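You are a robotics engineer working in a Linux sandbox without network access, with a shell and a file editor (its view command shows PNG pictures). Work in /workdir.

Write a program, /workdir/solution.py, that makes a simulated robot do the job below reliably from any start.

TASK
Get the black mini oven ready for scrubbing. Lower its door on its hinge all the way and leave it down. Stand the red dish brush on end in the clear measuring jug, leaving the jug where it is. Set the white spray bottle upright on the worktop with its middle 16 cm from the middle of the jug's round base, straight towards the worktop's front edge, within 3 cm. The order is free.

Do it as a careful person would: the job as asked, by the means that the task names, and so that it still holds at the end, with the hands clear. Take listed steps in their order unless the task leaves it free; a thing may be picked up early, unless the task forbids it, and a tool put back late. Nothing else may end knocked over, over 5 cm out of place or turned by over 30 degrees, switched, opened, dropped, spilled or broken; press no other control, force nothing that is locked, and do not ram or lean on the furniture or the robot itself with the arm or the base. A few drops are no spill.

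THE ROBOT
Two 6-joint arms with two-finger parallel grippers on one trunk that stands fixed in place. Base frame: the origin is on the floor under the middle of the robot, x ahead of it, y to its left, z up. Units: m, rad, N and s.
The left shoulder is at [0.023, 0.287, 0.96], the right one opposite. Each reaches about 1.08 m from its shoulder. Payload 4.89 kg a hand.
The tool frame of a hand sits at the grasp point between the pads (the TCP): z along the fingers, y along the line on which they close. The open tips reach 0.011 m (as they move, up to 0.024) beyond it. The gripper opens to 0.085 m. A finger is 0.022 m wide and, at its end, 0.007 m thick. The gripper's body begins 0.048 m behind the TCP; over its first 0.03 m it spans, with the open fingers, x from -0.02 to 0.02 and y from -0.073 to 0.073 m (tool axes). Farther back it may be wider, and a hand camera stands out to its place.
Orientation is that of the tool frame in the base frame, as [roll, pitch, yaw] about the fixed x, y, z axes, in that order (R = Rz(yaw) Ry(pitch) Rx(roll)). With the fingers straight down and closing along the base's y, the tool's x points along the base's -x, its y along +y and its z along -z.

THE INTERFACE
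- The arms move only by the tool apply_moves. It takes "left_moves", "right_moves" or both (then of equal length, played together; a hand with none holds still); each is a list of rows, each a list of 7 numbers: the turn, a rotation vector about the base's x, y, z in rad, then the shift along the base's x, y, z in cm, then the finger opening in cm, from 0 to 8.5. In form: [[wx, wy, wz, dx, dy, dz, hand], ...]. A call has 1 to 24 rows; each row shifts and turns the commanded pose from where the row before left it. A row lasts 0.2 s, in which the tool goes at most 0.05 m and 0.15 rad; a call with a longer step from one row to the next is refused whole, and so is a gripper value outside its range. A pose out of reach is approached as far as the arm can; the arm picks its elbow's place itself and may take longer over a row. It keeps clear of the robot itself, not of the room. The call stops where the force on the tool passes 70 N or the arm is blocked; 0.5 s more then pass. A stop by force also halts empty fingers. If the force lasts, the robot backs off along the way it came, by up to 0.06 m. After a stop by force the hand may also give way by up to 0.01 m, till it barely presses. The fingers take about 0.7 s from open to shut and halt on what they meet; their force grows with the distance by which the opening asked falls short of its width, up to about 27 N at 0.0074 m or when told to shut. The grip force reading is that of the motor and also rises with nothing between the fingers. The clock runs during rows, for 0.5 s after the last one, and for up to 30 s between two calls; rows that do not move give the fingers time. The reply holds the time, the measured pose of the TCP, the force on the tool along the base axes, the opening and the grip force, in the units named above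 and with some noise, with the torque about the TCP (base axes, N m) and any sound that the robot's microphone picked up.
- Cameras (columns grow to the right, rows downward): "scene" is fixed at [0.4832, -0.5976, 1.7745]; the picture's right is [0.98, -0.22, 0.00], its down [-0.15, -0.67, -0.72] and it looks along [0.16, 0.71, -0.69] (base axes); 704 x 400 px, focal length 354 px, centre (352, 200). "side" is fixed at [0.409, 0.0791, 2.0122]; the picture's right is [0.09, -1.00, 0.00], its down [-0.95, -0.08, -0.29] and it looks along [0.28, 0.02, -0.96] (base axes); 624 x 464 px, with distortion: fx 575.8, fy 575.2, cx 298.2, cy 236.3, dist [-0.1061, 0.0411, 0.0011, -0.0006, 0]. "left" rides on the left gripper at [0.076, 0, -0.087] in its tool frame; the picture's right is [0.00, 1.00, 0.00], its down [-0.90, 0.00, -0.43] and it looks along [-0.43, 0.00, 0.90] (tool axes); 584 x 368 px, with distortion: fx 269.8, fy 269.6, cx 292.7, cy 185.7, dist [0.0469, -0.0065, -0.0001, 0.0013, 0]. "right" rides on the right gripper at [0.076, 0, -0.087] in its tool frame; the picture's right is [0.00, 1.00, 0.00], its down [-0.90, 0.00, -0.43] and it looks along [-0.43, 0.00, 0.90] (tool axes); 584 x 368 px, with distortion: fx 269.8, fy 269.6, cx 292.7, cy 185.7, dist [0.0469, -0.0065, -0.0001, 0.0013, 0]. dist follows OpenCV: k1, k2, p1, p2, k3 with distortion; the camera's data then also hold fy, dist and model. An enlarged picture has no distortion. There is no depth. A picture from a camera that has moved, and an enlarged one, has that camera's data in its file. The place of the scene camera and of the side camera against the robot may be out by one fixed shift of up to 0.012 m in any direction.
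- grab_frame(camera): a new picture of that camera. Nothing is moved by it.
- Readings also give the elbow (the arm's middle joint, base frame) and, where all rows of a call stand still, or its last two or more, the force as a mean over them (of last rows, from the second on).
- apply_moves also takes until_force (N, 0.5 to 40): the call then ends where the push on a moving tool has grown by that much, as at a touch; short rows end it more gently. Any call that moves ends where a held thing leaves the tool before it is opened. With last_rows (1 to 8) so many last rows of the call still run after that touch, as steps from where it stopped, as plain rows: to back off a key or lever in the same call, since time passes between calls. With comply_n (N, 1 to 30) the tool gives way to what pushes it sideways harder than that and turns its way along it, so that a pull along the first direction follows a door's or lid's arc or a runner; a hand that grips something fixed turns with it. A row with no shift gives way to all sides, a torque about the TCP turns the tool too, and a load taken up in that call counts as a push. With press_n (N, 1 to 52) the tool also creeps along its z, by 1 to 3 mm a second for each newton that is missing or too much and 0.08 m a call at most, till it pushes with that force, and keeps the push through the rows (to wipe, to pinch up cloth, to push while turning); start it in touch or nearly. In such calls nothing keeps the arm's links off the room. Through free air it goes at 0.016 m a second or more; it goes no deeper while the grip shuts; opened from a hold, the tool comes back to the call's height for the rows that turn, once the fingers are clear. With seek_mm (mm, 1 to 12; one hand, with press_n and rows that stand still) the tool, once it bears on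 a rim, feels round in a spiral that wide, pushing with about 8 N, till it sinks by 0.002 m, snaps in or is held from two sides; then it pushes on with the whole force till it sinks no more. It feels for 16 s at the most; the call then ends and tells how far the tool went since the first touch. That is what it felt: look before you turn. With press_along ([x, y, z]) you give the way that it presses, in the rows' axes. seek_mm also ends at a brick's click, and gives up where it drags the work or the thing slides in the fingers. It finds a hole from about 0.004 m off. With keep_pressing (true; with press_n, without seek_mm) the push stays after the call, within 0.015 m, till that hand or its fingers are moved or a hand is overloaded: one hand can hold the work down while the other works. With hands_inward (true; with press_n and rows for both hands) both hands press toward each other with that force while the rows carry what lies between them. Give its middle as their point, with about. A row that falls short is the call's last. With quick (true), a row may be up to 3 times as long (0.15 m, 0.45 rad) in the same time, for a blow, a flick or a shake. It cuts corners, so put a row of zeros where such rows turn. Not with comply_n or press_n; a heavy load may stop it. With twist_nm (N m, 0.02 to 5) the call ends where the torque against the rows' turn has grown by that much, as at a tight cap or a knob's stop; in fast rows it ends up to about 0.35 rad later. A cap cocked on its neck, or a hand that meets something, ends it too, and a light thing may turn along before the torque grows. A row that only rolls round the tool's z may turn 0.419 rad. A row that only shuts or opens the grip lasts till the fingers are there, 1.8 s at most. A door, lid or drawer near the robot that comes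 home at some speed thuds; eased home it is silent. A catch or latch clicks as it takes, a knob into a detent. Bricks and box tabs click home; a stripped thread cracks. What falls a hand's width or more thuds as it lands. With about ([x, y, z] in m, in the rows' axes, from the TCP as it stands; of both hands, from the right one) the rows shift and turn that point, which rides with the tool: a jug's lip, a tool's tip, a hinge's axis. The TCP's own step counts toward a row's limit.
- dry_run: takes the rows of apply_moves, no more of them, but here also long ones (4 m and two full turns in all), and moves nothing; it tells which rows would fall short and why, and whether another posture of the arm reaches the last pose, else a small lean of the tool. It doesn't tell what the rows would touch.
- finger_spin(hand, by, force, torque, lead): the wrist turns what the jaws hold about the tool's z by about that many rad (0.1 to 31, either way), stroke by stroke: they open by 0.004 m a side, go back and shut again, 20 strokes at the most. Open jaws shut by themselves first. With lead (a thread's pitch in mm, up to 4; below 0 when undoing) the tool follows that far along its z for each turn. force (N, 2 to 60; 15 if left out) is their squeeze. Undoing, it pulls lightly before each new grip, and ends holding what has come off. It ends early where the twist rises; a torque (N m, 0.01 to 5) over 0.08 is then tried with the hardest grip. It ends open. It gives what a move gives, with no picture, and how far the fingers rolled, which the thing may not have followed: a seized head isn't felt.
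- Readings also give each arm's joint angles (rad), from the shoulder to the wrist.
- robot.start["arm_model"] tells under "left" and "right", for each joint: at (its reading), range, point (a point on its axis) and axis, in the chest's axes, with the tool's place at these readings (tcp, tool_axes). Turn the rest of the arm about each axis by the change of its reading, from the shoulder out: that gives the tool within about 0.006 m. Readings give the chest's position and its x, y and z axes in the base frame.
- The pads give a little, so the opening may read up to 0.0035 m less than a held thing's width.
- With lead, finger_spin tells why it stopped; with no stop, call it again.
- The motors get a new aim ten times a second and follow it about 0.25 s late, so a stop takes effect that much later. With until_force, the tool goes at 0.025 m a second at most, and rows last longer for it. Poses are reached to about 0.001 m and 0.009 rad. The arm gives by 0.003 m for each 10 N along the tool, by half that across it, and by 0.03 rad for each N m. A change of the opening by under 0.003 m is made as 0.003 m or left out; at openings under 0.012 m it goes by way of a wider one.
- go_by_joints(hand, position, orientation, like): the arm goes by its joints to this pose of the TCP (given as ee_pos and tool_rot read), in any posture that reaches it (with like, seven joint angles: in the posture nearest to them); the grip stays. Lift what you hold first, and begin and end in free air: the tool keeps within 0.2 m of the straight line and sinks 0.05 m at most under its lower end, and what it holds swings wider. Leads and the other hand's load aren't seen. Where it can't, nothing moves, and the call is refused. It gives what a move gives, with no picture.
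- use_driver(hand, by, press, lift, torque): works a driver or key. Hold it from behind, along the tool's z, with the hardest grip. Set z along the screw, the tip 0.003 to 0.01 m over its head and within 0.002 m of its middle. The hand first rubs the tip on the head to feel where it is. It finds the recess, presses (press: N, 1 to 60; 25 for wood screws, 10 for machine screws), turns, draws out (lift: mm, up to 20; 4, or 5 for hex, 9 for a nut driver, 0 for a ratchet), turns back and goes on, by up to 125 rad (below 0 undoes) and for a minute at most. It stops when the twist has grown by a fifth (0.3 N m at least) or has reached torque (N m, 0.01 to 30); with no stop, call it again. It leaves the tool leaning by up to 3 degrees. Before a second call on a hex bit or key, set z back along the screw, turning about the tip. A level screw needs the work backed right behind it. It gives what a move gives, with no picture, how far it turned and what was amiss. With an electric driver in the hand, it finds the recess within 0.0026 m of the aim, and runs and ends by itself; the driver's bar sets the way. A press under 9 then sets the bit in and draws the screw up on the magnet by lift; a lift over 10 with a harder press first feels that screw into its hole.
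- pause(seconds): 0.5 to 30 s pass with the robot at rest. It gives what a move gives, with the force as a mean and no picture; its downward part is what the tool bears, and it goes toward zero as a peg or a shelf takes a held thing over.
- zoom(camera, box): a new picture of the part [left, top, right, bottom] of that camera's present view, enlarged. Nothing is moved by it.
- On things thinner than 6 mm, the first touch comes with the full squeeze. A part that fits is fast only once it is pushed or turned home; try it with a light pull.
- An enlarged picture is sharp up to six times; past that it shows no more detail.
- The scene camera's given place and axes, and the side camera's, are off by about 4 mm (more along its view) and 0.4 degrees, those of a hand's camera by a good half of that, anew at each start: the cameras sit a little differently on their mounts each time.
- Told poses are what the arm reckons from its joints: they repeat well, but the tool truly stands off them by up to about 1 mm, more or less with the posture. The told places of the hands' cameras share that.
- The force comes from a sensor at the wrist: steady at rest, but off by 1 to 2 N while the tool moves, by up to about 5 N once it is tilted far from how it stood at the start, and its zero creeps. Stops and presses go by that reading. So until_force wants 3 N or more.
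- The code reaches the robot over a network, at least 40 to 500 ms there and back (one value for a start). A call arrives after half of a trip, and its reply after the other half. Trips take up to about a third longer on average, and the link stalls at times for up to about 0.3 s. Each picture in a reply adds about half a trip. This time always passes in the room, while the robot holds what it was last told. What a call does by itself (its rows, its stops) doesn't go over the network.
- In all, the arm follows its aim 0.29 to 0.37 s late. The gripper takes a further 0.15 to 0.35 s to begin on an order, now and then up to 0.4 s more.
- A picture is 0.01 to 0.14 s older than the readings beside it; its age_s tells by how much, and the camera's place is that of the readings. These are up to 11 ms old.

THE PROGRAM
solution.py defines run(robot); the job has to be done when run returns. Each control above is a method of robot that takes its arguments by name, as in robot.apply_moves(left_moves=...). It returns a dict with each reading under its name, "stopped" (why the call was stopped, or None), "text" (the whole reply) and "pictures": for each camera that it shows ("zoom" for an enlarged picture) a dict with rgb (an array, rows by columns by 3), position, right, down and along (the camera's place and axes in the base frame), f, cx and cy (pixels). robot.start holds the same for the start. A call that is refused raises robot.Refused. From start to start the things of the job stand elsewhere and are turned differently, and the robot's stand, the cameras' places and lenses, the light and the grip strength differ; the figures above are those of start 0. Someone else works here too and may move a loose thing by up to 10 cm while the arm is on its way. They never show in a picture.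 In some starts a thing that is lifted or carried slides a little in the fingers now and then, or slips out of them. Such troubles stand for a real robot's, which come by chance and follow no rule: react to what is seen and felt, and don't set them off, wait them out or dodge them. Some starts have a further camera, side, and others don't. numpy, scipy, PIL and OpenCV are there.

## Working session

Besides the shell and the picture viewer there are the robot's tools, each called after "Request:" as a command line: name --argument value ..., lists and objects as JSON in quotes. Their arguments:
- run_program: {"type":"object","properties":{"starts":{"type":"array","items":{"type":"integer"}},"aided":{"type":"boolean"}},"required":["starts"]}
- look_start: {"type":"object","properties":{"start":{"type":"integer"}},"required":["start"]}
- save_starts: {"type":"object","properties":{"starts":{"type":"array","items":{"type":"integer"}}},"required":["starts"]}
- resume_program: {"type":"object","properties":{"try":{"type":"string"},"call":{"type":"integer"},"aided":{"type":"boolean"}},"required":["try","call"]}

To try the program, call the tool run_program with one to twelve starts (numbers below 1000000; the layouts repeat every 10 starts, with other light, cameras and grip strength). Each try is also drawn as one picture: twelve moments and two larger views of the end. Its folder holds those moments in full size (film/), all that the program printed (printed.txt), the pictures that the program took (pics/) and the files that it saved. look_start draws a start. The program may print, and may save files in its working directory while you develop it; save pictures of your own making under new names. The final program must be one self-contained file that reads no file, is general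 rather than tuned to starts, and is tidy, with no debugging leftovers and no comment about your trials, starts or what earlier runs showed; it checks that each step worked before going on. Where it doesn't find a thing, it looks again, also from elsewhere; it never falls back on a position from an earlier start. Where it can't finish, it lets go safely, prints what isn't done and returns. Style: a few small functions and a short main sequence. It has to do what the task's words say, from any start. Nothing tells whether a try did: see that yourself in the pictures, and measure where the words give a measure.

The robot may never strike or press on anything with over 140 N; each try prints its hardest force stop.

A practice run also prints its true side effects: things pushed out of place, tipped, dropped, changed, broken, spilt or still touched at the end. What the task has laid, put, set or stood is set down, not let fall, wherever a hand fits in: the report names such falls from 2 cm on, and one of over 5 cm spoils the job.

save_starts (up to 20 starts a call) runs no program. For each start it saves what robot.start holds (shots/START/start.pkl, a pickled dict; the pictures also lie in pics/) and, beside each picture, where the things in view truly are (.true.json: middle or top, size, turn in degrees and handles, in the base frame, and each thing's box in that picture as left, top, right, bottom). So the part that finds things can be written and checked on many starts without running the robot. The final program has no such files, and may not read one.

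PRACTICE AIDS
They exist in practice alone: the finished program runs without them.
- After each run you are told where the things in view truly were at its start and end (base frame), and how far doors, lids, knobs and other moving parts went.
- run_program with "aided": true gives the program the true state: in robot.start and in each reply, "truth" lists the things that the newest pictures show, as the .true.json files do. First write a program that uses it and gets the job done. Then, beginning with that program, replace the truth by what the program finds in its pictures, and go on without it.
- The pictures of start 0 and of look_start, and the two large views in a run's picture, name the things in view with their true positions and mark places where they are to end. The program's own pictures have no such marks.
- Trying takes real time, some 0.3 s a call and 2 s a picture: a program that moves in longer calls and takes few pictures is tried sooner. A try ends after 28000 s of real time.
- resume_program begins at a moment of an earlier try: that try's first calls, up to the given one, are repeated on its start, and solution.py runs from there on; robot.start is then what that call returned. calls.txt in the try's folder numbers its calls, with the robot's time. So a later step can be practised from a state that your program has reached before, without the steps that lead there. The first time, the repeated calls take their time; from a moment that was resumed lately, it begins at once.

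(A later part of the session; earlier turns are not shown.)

```bash
cd /workdir; grep -v "truth\|^move" runs/013_start30/log.txt | cut -c1-170; cat runs/013_start30/printed.txt
```

```text
  search oven [0.725 0.267 0.   ] -0.8374 0.7377
post right (-0.29, -0.34, 1.37) [0. 0. 0.]
post left (-0.33, 0.04, 1.36) [0. 0. 0.]
  search oven [0.725 0.267 0.   ] -0.8303 0.8139
post right (-0.29, -0.34, 1.37) [0. 0. 0.]
post left (-0.36, -0.02, 1.36) [0. 0. 0.]
post right (-0.29, -0.64, 1.37) [0. 0. 0.]
  search bottle [ 0.857 -0.046  0.91 ] yaw 96.4415 up 1.0 share 0.7363 found 0.0231 [ 1.     0.466  0.487  0.009 -0.028]
  search brush [ 0.589 -0.17   0.93 ] yaw 103.0518 up 1.0 share 0.8279 found 0.0231 [1.    0.723 0.699 0.703 0.683]
  search jug [ 0.753 -0.133  0.91 ] -87.0 0.8812 0.7609
DUE ['stand_brush', 'place_bottle', 'lower_door']
brush grip right -0.083 15.0 0.0 0.0 0.0467 0.025
  still brush 0.8708 0.0183
  still bottle 0.6829 0.0212
  still brush 0.8258 0.0208
  still bottle 0.6741 0.0239
  still brush 0.7647 0.0198
  still bottle 0.6778 0.0124
  still brush 0.7831 0.0221
  still bottle 0.7666 0.0109
  near brush 0.7895 0.0225 [ 0.594 -0.17   0.93 ] 105.3812 change 0.0079
  near brush 0.8211 0.0259 [ 0.595 -0.173  0.93 ] 105.1729 change 0.0031
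  still bottle 0.7672 0.0109
  held brush False share 0.8142 0.8197 at [ 0.598 -0.171  0.97 ] 3.4417
  jug still 0.9259
insertion 15 0.0458
route right gap 0.0299 cost 1.8434 [ 0.619 -0.259  0.978  0.663 -0.281  0.979  0.67  -0.263  1.295  0.746 -0.168  1.295]
  still bottle 0.7704 0.0109
  held brush False share 0.8279 0.8289 at [ 0.644 -0.193  0.969] 7.6115
  still bottle 0.7168 0.0175
  held brush False share 0.7067 0.8141 at [ 0.624 -0.192  1.037] 29.2968
  still bottle 0.7773 0.02
  held brush True share 0.7403 0.9076 at [ 0.627 -0.205  1.078] 54.2583
  jug still 0.9304
insertion 15 0.0495
route right gap 0.0301 cost 1.167 [ 0.666 -0.272  1.137  0.657 -0.272  1.141  0.701 -0.213  1.312  0.761 -0.169  1.304]
  still bottle 0.7482 0.0214
  held brush False share 0.9082 0.906 at [ 0.618 -0.209  1.076] 57.5881
  still bottle 0.8114 0.0169
  held brush False share 0.8901 0.8912 at [ 0.649 -0.205  1.14 ] 75.2346
  still bottle 0.7754 0.0148
  held brush False share 0.8767 0.9268 at [ 0.693 -0.2    1.218] 87.9873
  still bottle 0.7778 0.0113
  held brush False share 0.88 0.9217 at [ 0.761 -0.148  1.21 ] 92.9796
  jug still 0.924
insertion 15 0.0495
floor [ 0.     0.001 -0.005]
post right (-0.29, -0.34, 1.37) [0. 0. 0.]
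post left (-0.36, -0.02, 1.36) [0. 0. 0.]
post right (-0.29, -0.64, 1.37) [0. 0. 0.]
  search bottle [ 0.856 -0.046  0.91 ] yaw 93.5142 up 1.0 share 0.7389 found 0.023 [ 1.     0.461  0.491 -0.026 -0.003]
  search brush [ 0.738 -0.159  1.023] yaw 83.6264 up -0.1271 share 0.6312 found 0.0114 [-0.365  0.871  0.862  1.     0.856]
  search jug [ 0.753 -0.133  0.91 ] -87.0 0.8613 0.8763
DUE ['place_bottle', 'lower_door']
bottle grip 0.0 25.0 0.0 0.0413 0.0048
  still brush 0.615 0.0126
  still bottle 0.5963 0.0247
  still brush 0.6437 0.0134
  still bottle 0.4766 0.0261
  still brush 0.8748 0.0192
  still bottle 0.5159 0.0255
  still brush 0.7419 0.007
  still bottle 0.6842 0.0174
  near bottle 0.6818 0.0142 [ 0.856 -0.05   0.91 ] 88.2748 change 0.0088
  near bottle 0.8475 0.0149 [ 0.856 -0.05   0.91 ] 88.0713 change 0.0005
  still brush 0.7505 0.007
  held bottle False share 0.8211 0.8199 at [ 0.855 -0.048  0.926] 1.1406
  jug still 0.9141
set down [ 0.593 -0.131  0.91 ] 87.9868 0.04
route right gap 0.0254 cost 2.1286 [ 0.856 -0.056  1.125  0.923 -0.066  1.268  0.66  -0.058  1.298  0.593 -0.138  1.126]
  still brush 0.7453 0.007
  held bottle False share 0.8179 0.7741 at [ 0.899 -0.053  0.996] 5.0798
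  still brush 0.7462 0.007
  held bottle False share 0.7992 0.8187 at [ 0.929 -0.067  1.069] 2.6051
  still brush 0.742 0.007
  held bottle False share 0.8491 0.837 at [ 0.788 -0.056  1.085] 1.1205
  still brush -0.5272 0.0069
  search brush [ 0.831 -0.255  0.926] yaw -54.584 up -0.7482 share 0.028 found 0.0001 [-10.395  -0.177   1.     -2.034  -0.645]
  held bottle False share 0.8514 0.8455 at [ 0.657 -0.052  1.101] 1.2641
  still brush -0.6591 0.0069
  search brush [ 0.812 -0.216  0.944] yaw -45.3908 up -0.1331 share -0.2271 found -0.0007 [2.964 1.177 1.    1.174 1.172]
  held bottle False share 0.8485 0.847 at [ 0.626 -0.09   1.015] 0.9108
  still brush 0.7432 0.007
  held bottle False share 0.7769 0.789 at [ 0.593 -0.135  0.926] 0.4737
  jug still 0.9319
set down [ 0.593 -0.131  0.91 ] 88.336 0.04
floor [0.    0.001 0.   ]
post right (-0.29, -0.34, 1.37) [0. 0. 0.]
route right gap 0.0417 cost 0.5793 [ 0.591 -0.208  1.109  0.561 -0.244  1.196  0.53  -0.113  1.297  0.523 -0.082  1.303]
post left (-0.36, -0.02, 1.36) [0. 0. 0.]
post right (-0.29, -0.64, 1.37) [0. 0. 0.]
  search bottle [ 0.593 -0.129  0.91 ] yaw 88.863 up 1.0 share 0.6494 found 0.016 [ 1.    -0.034  0.003 -0.086 -0.111]
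  search brush [ 0.741 -0.158  1.019] yaw 72.7637 up -0.4169 share 0.7191 found 0.0106 [-0.419  0.826  0.835  0.949  1.   ]
  search jug [ 0.753 -0.132  0.91 ] -87.0 0.7698 0.8594
DUE ['lower_door']
post left (-0.36, 0.5, 1.33) [0. 0. 0.]
  search door 0.5 0.7725 0.2757
door plan right [-0.035 10.    90.   ] 0.0147
post left (-0.36, 0.5, 1.33) [-0.08  0.06 -0.08]
route left gap 0.012 cost 0.4278 [0.434 0.678 1.304 0.39  0.696 1.307 0.382 0.706 1.29  0.36  0.739 1.244]
  search door 84.0 0.7052 0.3162
post right (-0.29, -0.34, 1.37) [0. 0. 0.]
route right gap 0.012 cost 1.037 [ 0.452  0.274  0.935  0.393  0.236  0.986  0.531 -0.081  1.295  0.523 -0.082  1.303]
post left (-0.36, -0.02, 1.36) [0. 0. 0.]
post right (-0.29, -0.64, 1.37) [0. 0. 0.]
  search bottle [ 0.593 -0.129  0.91 ] yaw 88.0381 up 1.0 share 0.6561 found 0.0162 [ 1.    -0.001 -0.007 -0.08  -0.05 ]
  search brush [ 0.74  -0.158  1.019] yaw 72.6658 up -0.4043 share 0.7028 found 0.0103 [-0.435  0.863  0.838  0.841  1.   ]
  search jug [ 0.752 -0.132  0.91 ] -87.0 0.7611 0.8612
DUE []
```

Request:
run_program --starts '[32,33,34,35,36,37,38,39]' --aided true

```text
start 32: the program ran to its end; ended at 388 s after 257 calls; force stops 0; side effects: none; picture: runs/014_start32/film.png
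truly, at the start (base frame, m): mini oven door middle [0.777, 0.309, 1.053], turned to -0.0 degrees (shut 0.0, open 88.0); dish brush middle [0.63, -0.013, 0.93], turned 36.0 degrees; jug top [0.884, -0.217, 0.914], turned -90.0 degrees; spray bottle middle [0.945, -0.037, 1.045], turned -90.0 degrees
truly, at the end (base frame, m): mini oven door middle [0.657, 0.309, 0.948], turned to 82.7 degrees (shut 0.0, open 88.0); dish brush middle [0.864, -0.244, 1.026], turned 19.0 degrees; jug top [0.89, -0.222, 0.914], turned -90.0 degrees; spray bottle middle [0.724, -0.225, 1.045], turned -87.0 degrees; right red kitchen unit worktop top [0.858, 0.272, 0.91], turned -90.0 degrees; spray bottle trigger middle [0.722, -0.189, 1.135], turned to -0.0 degrees (shut 0.0, open 20.0); mini oven temperature dial middle [0.763, 0.088, 1.102], turned to 0.0 degrees (shut 0.0, open 270.0); mini oven timer dial middle [0.763, 0.088, 1.004], turned to 0.0 degrees (shut 0.0, open 270.0)
truly, parts that move: mini oven door turns from 0 (shut) to 88 (open) degrees: -0 at the start, -0 to 82.7 on the way, 82.7 at the end; mini oven temperature dial turns from 0 (shut) to 270 (open) degrees: 0 at the start, 0 to 0 on the way, 0 at the end; mini oven timer dial turns from 0 (shut) to 270 (open) degrees: 0 at the start, 0 to 0 on the way, 0 at the end; spray bottle trigger turns from 0 (shut) to 20 (open) degrees: -0 at the start, -0 to -0 on the way, -0 at the end; top right red kitchen unit drawer slides from 0 (shut) to 475 (open) mm: 0 at the start, 0 to 0 on the way, 0 at the end; second right red kitchen unit drawer slides from 0 (shut) to 475 (open) mm: 0 at the start, 0 to 0 on the way, 0 at the end; right red kitchen unit cupboard door turns from 0 (shut) to 94 (open) degrees: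 0 at the start, 0 to 0 on the way, 0 at the end
trouble: the brush slipped out
trouble: the brush slipped out
trouble: the right arm did not get there: stopped in row 4 (right hand): the force on the tool changed by as much as was asked; the commanded pose now lies on the row's line, as far along as the tool got

start 33: the program ran to its end; ended at 286 s after 167 calls; force stops 0; side effects: none; picture: runs/014_start33/film.png
truly, at the start (base frame, m): mini oven door middle [0.827, 0.309, 1.053], turned to -0.0 degrees (shut 0.0, open 88.0); dish brush middle [0.851, -0.103, 0.93], turned 140.0 degrees; jug top [0.93, -0.328, 0.914], turned -90.0 degrees; spray bottle middle [1.024, -0.141, 1.045], turned -90.0 degrees
truly, at the end (base frame, m): mini oven door middle [0.707, 0.309, 0.948], turned to 82.7 degrees (shut 0.0, open 88.0); dish brush middle [0.913, -0.36, 1.026], turned 57.0 degrees; jug top [0.93, -0.328, 0.914], turned -90.0 degrees; spray bottle middle [0.766, -0.32, 1.045], turned -90.0 degrees; right red kitchen unit worktop top [0.908, 0.272, 0.91], turned -90.0 degrees; spray bottle trigger middle [0.766, -0.283, 1.135], turned to -0.0 degrees (shut 0.0, open 20.0); mini oven temperature dial middle [0.813, 0.088, 1.102], turned to 0.0 degrees (shut 0.0, open 270.0); measuring jug middle [0.93, -0.343, 0.982], turned -90.0 degrees; mini oven timer dial middle [0.813, 0.088, 1.004], turned to 0.0 degrees (shut 0.0, open 270.0)
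truly, parts that move: mini oven door turns from 0 (shut) to 88 (open) degrees: -0 at the start, -0 to 82.7 on the way, 82.7 at the end; mini oven temperature dial turns from 0 (shut) to 270 (open) degrees: 0 at the start, 0 to 0 on the way, 0 at the end; mini oven timer dial turns from 0 (shut) to 270 (open) degrees: 0 at the start, 0 to 0 on the way, 0 at the end; spray bottle trigger turns from 0 (shut) to 20 (open) degrees: -0 at the start, -0 to -0 on the way, -0 at the end; top right red kitchen unit drawer slides from 0 (shut) to 475 (open) mm: 0 at the start, 0 to 0 on the way, 0 at the end; second right red kitchen unit drawer slides from 0 (shut) to 475 (open) mm: 0 at the start, 0 to 0 on the way, 0 at the end

start 34: the program ran to its end; ended at 467 s after 289 calls; force stops 0; side effects: none; picture: runs/014_start34/film.png
truly, at the start (base frame, m): mini oven door middle [0.727, 0.359, 1.053], turned to -0.0 degrees (shut 0.0, open 88.0); dish brush middle [0.625, 0.151, 0.93], turned 147.0 degrees; jug top [0.889, -0.156, 0.914], turned -90.0 degrees; spray bottle middle [0.919, 0.036, 1.045], turned -90.0 degrees; mini oven temperature dial middle [0.713, 0.139, 1.102], turned to 0.0 degrees (shut 0.0, open 270.0)
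truly, at the end (base frame, m): mini oven door middle [0.607, 0.359, 0.948], turned to 82.7 degrees (shut 0.0, open 88.0); dish brush middle [0.651, 0.06, 0.93], turned 151.0 degrees; jug top [0.889, -0.156, 0.914], turned -90.0 degrees; spray bottle middle [0.724, -0.154, 1.045], turned -90.0 degrees; right red kitchen unit worktop top [0.808, 0.323, 0.91], turned -90.0 degrees; spray bottle trigger middle [0.724, -0.118, 1.135], turned to -0.0 degrees (shut 0.0, open 20.0); mini oven temperature dial middle [0.713, 0.139, 1.102], turned to 0.0 degrees (shut 0.0, open 270.0); mini oven timer dial middle [0.713, 0.139, 1.004], turned to 0.0 degrees (shut 0.0, open 270.0)
truly, parts that move: mini oven door turns from 0 (shut) to 88 (open) degrees: -0 at the start, -0 to 82.7 on the way, 82.7 at the end; mini oven temperature dial turns from 0 (shut) to 270 (open) degrees: 0 at the start, 0 to 0 on the way, 0 at the end; mini oven timer dial turns from 0 (shut) to 270 (open) degrees: 0 at the start, 0 to 0 on the way, 0 at the end; spray bottle trigger turns from 0 (shut) to 20 (open) degrees: -0 at the start, -0 to -0 on the way, -0 at the end; right red kitchen unit cupboard door turns from 0 (shut) to 94 (open) degrees: 0 at the start, 0 to 0 on the way, 0 at the end; top right red kitchen unit drawer slides from 0 (shut) to 475 (open) mm: 0 at the start, 0 to 0 on the way, 0 at the end
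trouble: the brush slipped out
trouble: the brush slipped out
trouble: the brush slipped out
not done: the brush does not stand in the jug

start 35: the program ran to its end; ended at 246 s after 151 calls; force stops 0; side effects: none; picture: runs/014_start35/film.png
truly, at the start (base frame, m): mini oven door middle [0.727, 0.359, 1.053], turned to -0.0 degrees (shut 0.0, open 88.0); dish brush middle [0.681, -0.042, 0.93], turned -167.0 degrees; jug top [0.808, -0.187, 0.914], turned -90.0 degrees; spray bottle middle [0.925, -0.158, 1.045], turned -90.0 degrees; mini oven temperature dial middle [0.713, 0.138, 1.102], turned to 0.0 degrees (shut 0.0, open 270.0)
truly, at the end (base frame, m): mini oven door middle [0.607, 0.359, 0.948], turned to 82.7 degrees (shut 0.0, open 88.0); dish brush middle [0.795, -0.212, 1.023], turned 80.0 degrees; jug top [0.808, -0.187, 0.914], turned -90.0 degrees; spray bottle middle [0.649, -0.18, 1.045], turned -100.0 degrees; right red kitchen unit worktop top [0.808, 0.322, 0.91], turned -90.0 degrees; spray bottle trigger middle [0.655, -0.144, 1.135], turned to -0.0 degrees (shut 0.0, open 20.0); mini oven temperature dial middle [0.713, 0.138, 1.102], turned to 0.0 degrees (shut 0.0, open 270.0); mini oven timer dial middle [0.713, 0.138, 1.004], turned to 0.0 degrees (shut 0.0, open 270.0); measuring jug middle [0.808, -0.201, 0.982], turned -90.0 degrees
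truly, parts that move: mini oven door turns from 0 (shut) to 88 (open) degrees: -0 at the start, -0 to 82.7 on the way, 82.7 at the end; mini oven temperature dial turns from 0 (shut) to 270 (open) degrees: 0 at the start, 0 to 0 on the way, 0 at the end; mini oven timer dial turns from 0 (shut) to 270 (open) degrees: 0 at the start, 0 to 0 on the way, 0 at the end; spray bottle trigger turns from 0 (shut) to 20 (open) degrees: -0 at the start, -0 to -0 on the way, -0 at the end; top right red kitchen unit drawer slides from 0 (shut) to 475 (open) mm: 0 at the start, 0 to 0 on the way, 0 at the end; right red kitchen unit cupboard door turns from 0 (shut) to 94 (open) degrees: 0 at the start, 0 to 0 on the way, 0 at the end

start 36: the program ran to its end; ended at 278 s after 139 calls; force stops 0; side effects: none; picture: runs/014_start36/film.png
truly, at the start (base frame, m): mini oven door middle [0.777, 0.409, 1.053], turned to -0.0 degrees (shut 0.0, open 88.0); dish brush middle [0.756, -0.118, 0.93], turned -126.0 degrees; jug top [0.933, -0.128, 0.914], turned -90.0 degrees; spray bottle middle [0.976, 0.085, 1.045], turned -90.0 degrees
truly, at the end (base frame, m): mini oven door middle [0.657, 0.409, 0.948], turned to 82.7 degrees (shut 0.0, open 88.0); dish brush middle [0.922, -0.157, 1.022], turned 81.0 degrees; jug top [0.933, -0.128, 0.914], turned -90.0 degrees; spray bottle middle [0.768, -0.137, 1.045], turned -83.0 degrees; right red kitchen unit worktop top [0.858, 0.372, 0.91], turned -90.0 degrees; spray bottle trigger middle [0.763, -0.1, 1.135], turned to -0.0 degrees (shut 0.0, open 20.0); mini oven temperature dial middle [0.763, 0.188, 1.102], turned to 0.0 degrees (shut 0.0, open 270.0); mini oven timer dial middle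 [0.763, 0.188, 1.004], turned to 0.0 degrees (shut 0.0, open 270.0)
truly, parts that move: mini oven door turns from 0 (shut) to 88 (open) degrees: -0 at the start, -0 to 82.7 on the way, 82.7 at the end; mini oven temperature dial turns from 0 (shut) to 270 (open) degrees: 0 at the start, 0 to 0 on the way, 0 at the end; mini oven timer dial turns from 0 (shut) to 270 (open) degrees: 0 at the start, 0 to 0 on the way, 0 at the end; spray bottle trigger turns from 0 (shut) to 20 (open) degrees: -0 at the start, -0 to -0 on the way, -0 at the end; top right red kitchen unit drawer slides from 0 (shut) to 475 (open) mm: 0 at the start, 0 to 0 on the way, 0 at the end; second right red kitchen unit drawer slides from 0 (shut) to 475 (open) mm: 0 at the start, 0 to 0 on the way, 0 at the end; right red kitchen unit cupboard door turns from 0 (shut) to 94 (open) degrees: 0 at the start, 0 to 0 on the way, 0 at the end

start 37: the program ran to its end; ended at 313 s after 224 calls; force stops 0; side effects: none; picture: runs/014_start37/film.png
truly, at the start (base frame, m): mini oven door middle [0.777, 0.359, 1.053], turned to -0.0 degrees (shut 0.0, open 88.0); dish brush middle [0.722, -0.176, 0.93], turned -117.0 degrees; jug top [0.934, -0.178, 0.914], turned -90.0 degrees; spray bottle middle [0.97, 0.019, 1.045], turned -90.0 degrees
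truly, at the end (base frame, m): mini oven door middle [0.657, 0.359, 0.948], turned to 82.7 degrees (shut 0.0, open 88.0); dish brush middle [0.925, -0.205, 1.022], turned 86.0 degrees; jug top [0.934, -0.177, 0.914], turned -90.0 degrees; spray bottle middle [0.771, -0.177, 1.045], turned -90.0 degrees; right red kitchen unit worktop top [0.858, 0.323, 0.91], turned -90.0 degrees; spray bottle trigger middle [0.772, -0.14, 1.135], turned to -0.0 degrees (shut 0.0, open 20.0); mini oven temperature dial middle [0.763, 0.139, 1.102], turned to 0.0 degrees (shut 0.0, open 270.0); mini oven timer dial middle [0.763, 0.139, 1.004], turned to 0.0 degrees (shut 0.0, open 270.0)
truly, parts that move: mini oven door turns from 0 (shut) to 88 (open) degrees: -0 at the start, -0 to 82.7 on the way, 82.7 at the end; mini oven temperature dial turns from 0 (shut) to 270 (open) degrees: 0 at the start, 0 to 0 on the way, 0 at the end; mini oven timer dial turns from 0 (shut) to 270 (open) degrees: 0 at the start, 0 to 0 on the way, 0 at the end; spray bottle trigger turns from 0 (shut) to 20 (open) degrees: -0 at the start, -0 to -0 on the way, -0 at the end; top right red kitchen unit drawer slides from 0 (shut) to 475 (open) mm: 0 at the start, 0 to 0 on the way, 0 at the end; second right red kitchen unit drawer slides from 0 (shut) to 475 (open) mm: 0 at the start, 0 to 0 on the way, 0 at the end; right red kitchen unit cupboard door turns from 0 (shut) to 94 (open) degrees: 0 at the start, 0 to 0 on the way, 0 at the end
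trouble: the brush slipped out
trouble: the brush slipped out

start 38: the program ran to its end; ended at 228 s after 136 calls; force stops 0; side effects: none; picture: runs/014_start38/film.png
truly, at the start (base frame, m): mini oven door middle [0.627, 0.359, 1.053], turned to -0.0 degrees (shut 0.0, open 88.0); dish brush middle [0.53, -0.107, 0.93], turned 61.0 degrees; jug top [0.705, -0.184, 0.914], turned -90.0 degrees; spray bottle middle [0.814, 0.041, 1.045], turned -90.0 degrees; mini oven temperature dial middle [0.613, 0.138, 1.102], turned to 0.0 degrees (shut 0.0, open 270.0)
truly, at the end (base frame, m): mini oven door middle [0.507, 0.359, 0.948], turned to 82.7 degrees (shut 0.0, open 88.0); dish brush middle [0.698, -0.211, 1.022], turned 88.0 degrees; jug top [0.705, -0.183, 0.914], turned -90.0 degrees; spray bottle middle [0.545, -0.185, 1.045], turned -92.0 degrees; right red kitchen unit worktop top [0.708, 0.322, 0.91], turned -90.0 degrees; spray bottle trigger middle [0.546, -0.149, 1.135], turned to -0.0 degrees (shut 0.0, open 20.0); mini oven temperature dial middle [0.613, 0.138, 1.102], turned to 0.0 degrees (shut 0.0, open 270.0); mini oven timer dial middle [0.613, 0.138, 1.004], turned to 0.0 degrees (shut 0.0, open 270.0); measuring jug middle [0.705, -0.198, 0.982], turned -90.0 degrees
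truly, parts that move: mini oven door turns from 0 (shut) to 88 (open) degrees: -0 at the start, -0 to 82.7 on the way, 82.7 at the end; mini oven temperature dial turns from 0 (shut) to 270 (open) degrees: 0 at the start, 0 to 0 on the way, 0 at the end; mini oven timer dial turns from 0 (shut) to 270 (open) degrees: 0 at the start, 0 to 0 on the way, 0 at the end; spray bottle trigger turns from 0 (shut) to 20 (open) degrees: -0 at the start, -0 to -0 on the way, -0 at the end; top right red kitchen unit drawer slides from 0 (shut) to 475 (open) mm: 0 at the start, 0 to 0 on the way, 0 at the end; second right red kitchen unit drawer slides from 0 (shut) to 475 (open) mm: 0 at the start, 0 to 0 on the way, 0 at the end; right red kitchen unit cupboard door turns from 0 (shut) to 94 (open) degrees: 0 at the start, 0 to 0 on the way, 0 at the end

start 39: the program ran to its end; ended at 262 s after 151 calls; force stops 0; side effects: none; picture: runs/014_start39/film.png
truly, at the start (base frame, m): mini oven door middle [0.827, 0.259, 1.053], turned to -0.0 degrees (shut 0.0, open 88.0); dish brush middle [0.729, -0.039, 0.93], turned 65.0 degrees; jug top [0.968, -0.313, 0.914], turned -90.0 degrees; spray bottle middle [1.027, -0.123, 1.045], turned -90.0 degrees
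truly, at the end (base frame, m): mini oven door middle [0.707, 0.259, 0.948], turned to 82.7 degrees (shut 0.0, open 88.0); dish brush middle [0.964, -0.342, 1.021], turned 90.0 degrees; jug top [0.968, -0.313, 0.914], turned -90.0 degrees; spray bottle middle [0.807, -0.308, 1.045], turned -90.0 degrees; right red kitchen unit worktop top [0.908, 0.222, 0.91], turned -90.0 degrees; spray bottle trigger middle [0.807, -0.271, 1.135], turned to -0.0 degrees (shut 0.0, open 20.0); mini oven temperature dial middle [0.813, 0.038, 1.102], turned to 0.0 degrees (shut 0.0, open 270.0); mini oven timer dial middle [0.813, 0.038, 1.004], turned to 0.0 degrees (shut 0.0, open 270.0)
truly, parts that move: mini oven door turns from 0 (shut) to 88 (open) degrees: -0 at the start, -0 to 82.7 on the way, 82.7 at the end; mini oven temperature dial turns from 0 (shut) to 270 (open) degrees: 0 at the start, 0 to 0 on the way, 0 at the end; mini oven timer dial turns from 0 (shut) to 270 (open) degrees: 0 at the start, 0 to 0 on the way, 0 at the end; spray bottle trigger turns from 0 (shut) to 20 (open) degrees: -0 at the start, -0 to -0 on the way, -0 at the end; top right red kitchen unit drawer slides from 0 (shut) to 475 (open) mm: 0 at the start, 0 to 0 on the way, 0 at the end
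trouble: there is no room to take the bottle
```

```bash
cd /workdir && cat build.sh && wc -l src/*.py && cat src/a_base.py src/b_plan.py
```

```text
#!/bin/sh
cd /workdir/src
case $1 in
 dev) cat a_base.py b_plan.py c_vision.py d_steps.py e_look.py f_job.py dbg.py rec.py > ../solution.py;;
 final) cat a_base.py b_plan.py c_vision.py d_steps.py e_look.py f_job.py | grep -v '^ *log(' > ../solution.py;;
esac
python3 -c "import ast;ast.parse(open('/workdir/solution.py').read())"
  177 src/a_base.py
   76 src/aided.py
  235 src/b_plan.py
  246 src/c_vision.py
  168 src/d_steps.py
    9 src/dbg.py
  148 src/e_look.py
   20 src/exp.py
  204 src/f_job.py
   22 src/rec.py
   61 src/stub.py
 1366 total
"""Get the mini oven ready: brush into the jug, bottle in front of the jug, oven door down.

Things are found by matching their shapes against the pictures. Moves are planned against a
model of the kitchen and both arms. Poses are 4 x 4 matrices in the robot's base frame.
"""
from itertools import product

import cv2
import numpy as np
from scipy.spatial.transform import Rotation

X, Y, Z = np.eye(3)
WORKTOP = 0.91


class Trouble(Exception):
    """A step did not work out."""


# ---------------------------------------------------------------- poses

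def shift(offset):
    offset = np.asarray(offset, float)
    pose = np.tile(np.eye(4), offset.shape[:-1] + (1, 1))
    pose[..., :3, 3] = offset
    return pose


def spin(rotvec):
    rotvec = np.asarray(rotvec, float)
    pose = np.tile(np.eye(4), rotvec.shape[:-1] + (1, 1))
    matrices = Rotation.from_rotvec(rotvec.reshape(-1, 3)).as_matrix()
    pose[..., :3, :3] = matrices.reshape(rotvec.shape + (3,))
    return pose


def turn(axis, degrees):
    return spin(np.radians(degrees)[..., None] * axis)


def about(point, change):
    return shift(point) @ change @ shift(-np.asarray(point))


def place(pose):
    return pose[..., :3, 3]


def carry(pose, points):
    """Points given in the frame of a pose, in the base frame."""
    return np.asarray(points) @ np.swapaxes(pose[..., :3, :3], -1, -2) + place(pose)[..., None, :]


def norm(vectors):
    return np.sqrt((vectors * vectors).sum(-1))


def unit(vectors):
    return vectors / (norm(vectors)[..., None] + 1e-12)


def difference(start, end):
    """The turn, as a rotation vector, and the shift from one pose to another."""
    matrices = end[..., :3, :3] @ np.swapaxes(start[..., :3, :3], -1, -2)
    rotvec = Rotation.from_matrix(matrices.reshape(-1, 3, 3)).as_rotvec()
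    return rotvec.reshape(matrices.shape[:-1]), place(end) - place(start)


def between(start, end, shares):
    """Poses at these shares of the straight way; they form the last axis before the matrix."""
    rotvec, step = difference(start, end)
    shares = np.asarray(shares)[..., None]
    poses = spin(shares * rotvec[..., None, :]) @ start[..., None, :, :]
    poses[..., :3, 3] = place(start)[..., None, :] + shares * step[..., None, :]
    return poses


def pointing(heading, dip, roll=0.0):
    """Fingers along a compass heading, dipping below the level, with the camera underneath."""
    return turn(Z, heading) @ turn(Y, 90.0 + dip) @ turn(Z, roll)


def backed(pose, distance):
    return pose @ shift([0, 0, -distance])


def withdrawn(pose, distance):
    """Backed off on the level."""
    return shift(-distance * unit(pose[..., :3, 2] * [1, 1, 0])) @ pose


def raised(pose, height):
    return shift([0, 0, height]) @ pose


def apart(start, end, lever=0.15):
    """How far two poses differ, with the turn counted at the end of a lever."""
    rotvec, step = difference(start, end)
    return norm(step) + lever * norm(rotvec)


def heading_of(pose):
    return np.degrees(np.arctan2(pose[1, 0], pose[0, 0]))


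def grid(*axes):
    """All combinations of the values, one column for each axis."""
    return np.array(list(product(*axes)), float).T


# ---------------------------------------------------------------- shapes

def chain(start, end, radius, count):
    """Balls (x, y, z, radius) in a row."""
    centres = np.linspace(start, end, count, axis=-2)
    return np.concatenate([centres, np.full(centres.shape[:-1] + (1,), radius)], -1)


def ring(centre, spread, radius):
    """Six balls in a level circle."""
    return np.array([[*(centre + spread * axis), radius] for axis in turn(Z, np.arange(0, 360, 60))[:, :3, 0]])


def moved(pose, balls):
    centres = carry(pose, balls[:, :3])
    return np.concatenate([centres, np.broadcast_to(balls[:, 3:], centres.shape[:-1] + (1,))], -1)


# The kitchen's frame lies on the floor under the middle of the door's hinge, x towards the wall.
FRONT_EDGE = -0.23
HINGE = np.array([0.0, 0.0, 0.932])
BAR = np.array([-0.044, 0.0425, 1.148])
BAR_HALF_LENGTH, BAR_RADIUS = 0.12, 0.006
DOOR_DOWN = 82.7
WORKTOP_BOX = ((FRONT_EDGE, -2, 0), (1, 3, WORKTOP))
OVEN_BOX = ((-0.008, -0.217, 0), (0.33, 0.217, 1.178))
KITCHEN_BOXES = [
    OVEN_BOX,
    ((-0.03, -0.21, 0.97), (0, -0.155, 1.13)),       # its dials
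    ((-0.255, -2, 0), (1, -0.35, 0.87)),             # drawer handles
    ((0.33, -2, 0), (1, 3, 3)),                      # back wall with its socket
    ((-1, -2, 0), (1, -1.01, 3)),                    # end wall
    ((-0.01, -2, 1.465), (1, 3, 3)),                 # wall cupboards with their handles
    ((0.05, -1.01, 0), (0.33, -0.72, 1.02)),         # fruit bowl
    ((-0.16, 0.27, 0), (0.33, 1, 1.03)),             # mortar and dishes
]
DOOR_BOX = ((-0.008, -0.142, 0.932), (0.014, 0.217, 1.174))
BAR_BOX = ((-0.051, -0.08, 1.14), (0, 0.165, 1.156))
STAND_BOXES = [((-0.2, -0.56, 0), (0.18, 0.56, 0.80)), ((-0.07, -0.03, 0), (0.01, 0.03, 1.7))]

# The brush lies along x with its head ahead and its bristles down; the frame is its middle.
BRUSH_SECTIONS = np.array([
    (-0.125, 0, -0.014, 0.002, 0.002), (-0.121, 0, -0.014, 0.009, 0.005), (-0.1, 0, -0.0125, 0.012, 0.008),
    (-0.07, 0, -0.0105, 0.0125, 0.008), (-0.04, 0, -0.0055, 0.012, 0.008), (0, 0, 0.004, 0.009, 0.007),
    (0.04, 0, 0.0115, 0.008, 0.006), (0.075, 0, 0.012, 0.01, 0.006), (0.088, 0, 0.009, 0.019, 0.007),
    (0.1, 0, 0.009, 0.021, 0.007), (0.113, 0, 0.009, 0.017, 0.007), (0.12, 0, 0.009, 0.002, 0.002)])
BRUSH = np.vstack([chain((-0.117, 0, -0.012), (-0.06, 0, -0.009), 0.008, 4),
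                   chain((-0.04, 0, -0.005), (0.04, 0, 0.011), 0.008, 5), [(0.065, 0, 0.012, 0.007)],
                   ring((0.1, 0, 0.008), 0.013, 0.007), ring((0.1, 0, -0.012), 0.017, 0.008)])
BRUSH_HEAD = np.array([0.100, 0, 0.002])

# The bottle's frame is the middle of its base, with the nozzle towards x.
BOTTLE = np.vstack(
    [chain((-0.024, 0, z), (0.024, 0, z), 0.029, 3) for z in (0.029, 0.068, 0.107)]
    + [chain((-0.042, y, 0.01), (0.042, y, 0.01), 0.01, 3) for y in (-0.016, 0.016)]
    + [chain((-0.011, 0, 0.138), (0.011, 0, 0.138), 0.025, 2),
       chain((0, 0, 0.165), (0, 0, 0.22), 0.018, 3),
       chain((-0.026, 0, 0.252), (0.044, 0, 0.254), 0.019, 4),
       [[0.041, 0, 0.21, 0.012]]])
SPRAYER_BOXES = [((-0.041, -0.015, 0.23), (0.059, 0.015, 0.27)), ((0.033, -0.007, 0.198), (0.047, 0.007, 0.24))]
BOTTLE_NECK = np.array([0.0, 0.0, 0.195])
BOTTLE_GOAL = 0.16
BALLS = {"brush": BRUSH, "bottle": BOTTLE}

# The jug's frame is the middle of its base, with the handle towards x.
JUG_HEIGHT, JUG_BASE_RADIUS, JUG_RIM_RADIUS = 0.145, 0.050, 0.060
JUG_HANDLE_BOX = ((-0.072, -0.014, 0.03), (0.104, 0.014, JUG_HEIGHT))


# ---------------------------------------------------------------- the arms and the room

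UPPER_ARM, FOREARM, WRIST_OFFSET, WRIST_LINK, TOOL_LENGTH = 0.425, 0.392, 0.134, 0.100, 0.242
CARRY_HEIGHTS = {"brush": 0.04, "bottle": 0.018}


def gripper_balls(opening):
    half = opening / 2
    tip = 0.023 - 0.012 * (opening / 0.085) ** 3
    elbow = 0.053 + 0.16 * opening
    finger = np.array([
        [0.005, half + 0.005, tip - 0.006, 0.006], [0.004, half + 0.007, tip - 0.021, 0.007],
        [0.004, half + 0.018, tip - 0.050, 0.012], [0.0, half / 2 + 0.012 + elbow / 2, tip - 0.072, 0.013],
        [0.0, elbow, tip - 0.094, 0.013]])
    mirrored = [finger * [x, y, 1, 1] for x, y in product((1, -1), repeat=2)]
    body = [[0, -0.018, -0.072, 0.026], [0, 0.018, -0.072, 0.026], [-0.042, 0, -0.102, 0.024],
            [0.082, 0, -0.100, 0.022], [0.05, 0, -0.118, 0.012]]
    return np.unique(np.vstack(mirrored + [body, chain((0, 0, -0.125), (0, 0, -0.265), 0.044, 5)]) + 0.0, axis=0)


def wrist_axes(base, poses):
    """The wrist's place, the level direction of the arm's plane, and the direction of the wrist link."""
    wrist = place(poses) - TOOL_LENGTH * poses[..., :3, 2]
    out = wrist - base
    radius = np.maximum(norm(out[..., :2]), WRIST_OFFSET)
    heading = np.arctan2(out[..., 1], out[..., 0]) + np.sign(base[1]) * np.arcsin(WRIST_OFFSET / radius)
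    ahead = np.cos(heading)[..., None] * X + np.sin(heading)[..., None] * Y
    return wrist, ahead, np.cross(poses[..., :3, 2], np.cross(Z, ahead))


def wrist_roll(base, poses):
    link = wrist_axes(base, poses)[2]
    return np.arctan2((link * poses[..., :3, 1]).sum(-1), -(link * poses[..., :3, 0]).sum(-1))


def arm_balls(base, poses):
    """Balls round the upper arm and round the rest of the arm, and whether the poses are in reach."""
    wrist, ahead, link = wrist_axes(base, poses)
    bend, link = norm(link), unit(link)
    knee = wrist - WRIST_LINK * link
    far, high = ((knee - base) * ahead).sum(-1), knee[..., 2] - base[2]
    span = np.hypot(far, high)
    cosine = (UPPER_ARM ** 2 + span ** 2 - FOREARM ** 2) / (2 * UPPER_ARM * span)
    lift = np.arctan2(high, far) + np.arccos(np.clip(cosine, -1, 1))
    elbow = base + UPPER_ARM * (np.cos(lift)[..., None] * ahead + np.sin(lift)[..., None] * Z)
    pitch = (np.arctan2(far - UPPER_ARM * np.cos(lift), high - UPPER_ARM * np.sin(lift)) % (2 * np.pi)
             + np.arctan2(link[..., 2], (link * ahead).sum(-1)))
    reached = ((span > 0.19) & (span < 0.802) & (bend > 0.35) & (pitch > -0.3) & (pitch < 4.65)
               & (abs(wrist_roll(base, poses)) < 3.01))
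    aside = np.sign(base[1]) * np.cross(ahead, Z)
    foot = np.broadcast_to(base, aside.shape)
    upper = [chain(foot + 0.14 * aside, elbow + 0.14 * aside, 0.064, 7), chain(foot, foot - 0.08 * Z, 0.07, 2)]
    lower = [chain(elbow, knee - 0.127 * aside, 0.055, 7), chain(knee - 0.15 * aside, knee - 0.06 * aside, 0.046, 2),
             chain(knee - 0.025 * link, knee + 0.04 * link, 0.046, 2)]
    return np.concatenate(upper, -2), np.concatenate(lower, -2), reached


def ball_gap(balls, others):
    """The least gap between two sets of balls."""
    a, b = balls[..., :3], others[..., :3]
    squares = (a * a).sum(-1)[..., None] + (b * b).sum(-1)[..., None, :] - 2 * a @ np.swapaxes(b, -1, -2)
    return (np.sqrt(abs(squares)) - balls[..., 3:] - others[..., None, :, 3]).min((-1, -2))


def box_gap(balls, frame, boxes):
    """The least gap between balls and boxes that are given by two corners in a frame."""
    local = np.moveaxis((balls[..., :3] - place(frame)) @ frame[:3, :3], -1, 0).astype(np.float32, order="C")
    gap = np.inf
    for low, high in boxes:
        x, y, z = (np.maximum(lo - axis, axis - hi) for lo, hi, axis in zip(low, high, local))
        outside = np.sqrt(np.maximum(x, 0) ** 2 + np.maximum(y, 0) ** 2 + np.maximum(z, 0) ** 2)
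        gap = np.minimum(gap, outside + np.minimum(np.maximum(np.maximum(x, y), z), 0))
    return (gap - balls[..., 3]).min(-1)


def jug_gap(balls, jug):
    beside = norm(balls[..., :2] - place(jug)[:2]) - JUG_RIM_RADIUS
    above = balls[..., 2] - WORKTOP - JUG_HEIGHT
    body = np.hypot(np.maximum(beside, 0), np.maximum(above, 0)) + np.minimum(np.maximum(beside, above), 0)
    return np.minimum((body - balls[..., 3]).min(-1), box_gap(balls, jug, [JUG_HANDLE_BOX]))


def door_pose(kitchen, angle):
    return kitchen @ about(HINGE, turn(Y, -np.asarray(angle, float)))


class Room:
    """What is known of the kitchen: its pose, the angle of the door and the poses of the things."""

    def __init__(self):
        self.kitchen = None
        self.door = 0.0
        self.things = {}

    def gap(self, balls, ignore=()):
        gap = box_gap(balls, self.kitchen, KITCHEN_BOXES + [WORKTOP_BOX] * ("worktop" not in ignore))
        if "door" not in ignore:
            gap = np.minimum(gap, box_gap(balls, door_pose(self.kitchen, self.door), [DOOR_BOX, BAR_BOX]))
        for name, pose in self.things.items():
            if name not in ignore:
                found = jug_gap(balls, pose) if name == "jug" else ball_gap(balls, moved(pose, BALLS[name]))
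                gap = np.minimum(gap, found)
        return gap

    def local(self, points):
        return (points - place(self.kitchen)) @ self.kitchen[:3, :3]

    def point(self, *local):
        return carry(self.kitchen, [local])[0]


class Hand:
    """One arm: its readings, its straight moves, and routes that keep clear of everything."""

    def __init__(self, robot, side, room):
        self.robot, self.side, self.room = robot, side, room
        self.base = np.add(robot.start["chest position"], robot.start["arm_model"][side]["point"][0])
        self.other = None
        self.opening = 0.085
        self.held = None     # the name of the thing in the hand
        self.grip = None     # its pose in the tool's frame
        self.note(robot.start)

    def note(self, reply):
        rotvec = Rotation.from_euler("xyz", reply[f"{self.side}_tool_rot"]).as_rotvec()
        self.pose = shift(reply[f"{self.side}_ee_pos"]) @ spin(rotvec)
        self.gap = reply[f"{self.side}_finger_gap"]
        self.force = np.array(reply[f"{self.side}_ft_force"])
        return reply

    def play(self, rows, **options):
        reply = self.note(self.robot.apply_moves(**{f"{self.side}_moves": rows}, **options))
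        log("move", self.side, place(self.pose), "gap", self.gap, "F", self.force, str(reply["stopped"])[:110], sounds(reply))
        return reply["stopped"]

    def move(self, *poses, step=0.04, **options):
        """Go straight through these poses. Returns why the arm stopped early, or None."""
        rows = []
        for last, pose in zip((self.pose, *poses), poses):
            rotvec, offset = difference(last, pose)
            count = int(np.ceil(max(norm(offset) / step, norm(rotvec) / min(0.14, 5 * step), 1e-6)))
            rows += [[*(rotvec / count).tolist(), *(100 * offset / count).tolist(), 100 * self.opening]] * count
        for first in range(0, len(rows), 24):
            stopped = self.play(rows[first:first + 24], **options)
            if stopped:
                return stopped
        return None

    def reach(self, *poses, **options):
        """Go straight through these poses, which must work."""
        stopped = self.move(*poses, **options)
        if stopped or apart(self.pose, poses[-1]) > 0.015:
            raise Trouble(f"the {self.side} arm did not get there: {stopped or 'out of reach'}")

    def fingers(self, opening):
        self.opening = opening
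        self.play([[0] * 6 + [100 * opening]] * 3)

    def balls(self):
        upper, lower, _ = arm_balls(self.base, self.pose)
        return np.vstack([upper, lower, moved(self.pose, gripper_balls(self.gap))])

    def clearance(self, poses, opening, ignore=()):
        """How far the arm stays from everything in these poses; negative where out of reach."""
        upper, lower, reached = arm_balls(self.base, poses)
        gripper = gripper_balls(opening)
        hand = moved(poses, gripper)
        outer = np.concatenate([lower, hand], -2)
        whole = np.concatenate([upper, outer], -2)
        palm = np.concatenate([lower, hand[..., gripper[:, 3] > 0.015, :]], -2)
        gap = np.minimum.reduce([
            self.room.gap(whole, ignore), box_gap(palm, self.room.kitchen, [WORKTOP_BOX]),
            ball_gap(whole, self.other.balls()) - 0.02, box_gap(outer, np.eye(4), STAND_BOXES) - 0.01,
            ball_gap(hand, upper) - 0.01, ball_gap(hand[..., gripper[:, 3] < 0.03, :], lower[..., :7, :])])
        return np.where(reached, gap, np.minimum(gap, 0) - 0.05)

    def risks(self, poses):
        """The clearance of arm and load in these poses, and a cost for where a load would fall."""
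        gaps = self.clearance(poses, max(self.opening, self.gap))
        if not self.held:
            return gaps, 0.0
        load = moved(poses @ self.grip, BALLS[self.held])
        height = (load[..., 2] - load[..., 3]).min(-1) - WORKTOP
        inward = self.room.local(load[..., :3].mean(-2))[..., 0] - FRONT_EDGE
        gaps = np.minimum.reduce([gaps, 0.08 * height / CARRY_HEIGHTS[self.held] - 0.03,
                                  self.room.gap(load, ("worktop",)), ball_gap(load, self.other.balls()) - 0.02])
        return gaps, 12 * height.clip(0) + 60 * (0.1 - inward).clip(0)

    def judge(self, ways):
        """The cost and the least clearance of ways that are given by their corner poses."""
        poses = between(ways[:, :-1], ways[:, 1:], np.linspace(0, 1, 16))
        gaps, costs = self.risks(poses)
        for end, gap in ((ways[0, 0], gaps[0, 0, 0]), (ways[0, -1], gaps[0, -1, -1])):
            gaps = gaps + max(0.012 - gap, 0) * (2 - norm(place(poses) - place(end)) / 0.03).clip(0, 1)
        costs = costs + 1 + 8 * ((0.04 - gaps).clip(0) / 0.03) ** 2
        least = gaps.min((1, 2))
        return (apart(ways[:, :-1], ways[:, 1:]) * costs.mean(-1)).sum(-1) + 100 * (0.01 - least).clip(0), least

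    def detours(self, goal):
        """Ways to start a search from: straight, over the top, round the front, rolled either way."""
        offsets = [(0, 0, 0), (0, 0, 0.1), (0, 0, 0.2), (-0.12, 0, 0), (-0.12, 0, 0.14), (0, -0.12, 0.03)]
        rolls = (0,) if self.held else (0, -65, 65)
        return np.array([[self.pose, *between(self.pose, goal, [1 / 3, 2 / 3]), goal]] + [
            [self.pose, shift(first) @ self.pose @ turn(Z, roll), shift(second) @ goal @ turn(Z, -roll), goal]
            for first, second, roll in product(offsets, offsets, rolls)])

    def route(self, goal):
        """Corner poses of a short way to the goal that keeps clear and carries a load low."""
        ways = self.detours(goal)
        if self.judge(ways[:1])[1][0] > (0.035 if apart(self.pose, goal) > 0.05 else 0.008):
            return [goal]
        random = np.random.default_rng(0)
        twist = [0, 0, 0.8] if self.held == "bottle" else [0.4, 0.4, 0.7]
        costs, gaps = self.judge(ways)
        for scale in (1, 1, 0.6, 0.6, 0.4, 0.3, 0.2, 0.1) * 3:
            best = costs.argsort()[:8]
            tries = ways[best[random.integers(8, size=64) * (random.random(64) < 0.6)]]
            noise = scale * random.normal(size=(2, 64, 2, 3)) * random.random((2, 64, 2, 1))
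            tries[:, 1:3, :3, :3] = spin(noise[0] * twist)[..., :3, :3] @ tries[:, 1:3, :3, :3]
            tries[:, 1:3, :3, 3] += noise[1] * [0.13, 0.13, 0.09]
            ways, costs, gaps = (np.concatenate([old[best], new]) for old, new in
                                 zip((ways, costs, gaps), (tries, *self.judge(tries))))
            if scale == 0.1 and gaps[costs.argmin()] > 0.009:
                break
        log("route", self.side, "gap", gaps[costs.argmin()], "cost", costs.min(), place(ways[costs.argmin()]).ravel())
        if gaps[costs.argmin()] < 0.005:
            raise Trouble(f"there is no clear way for the {self.side} arm")
        return list(ways[costs.argmin(), 1:])

    def travel(self, goal):
        """Go to a pose by a clear route."""
        for corner in self.route(goal):
            self.reach(corner)
```

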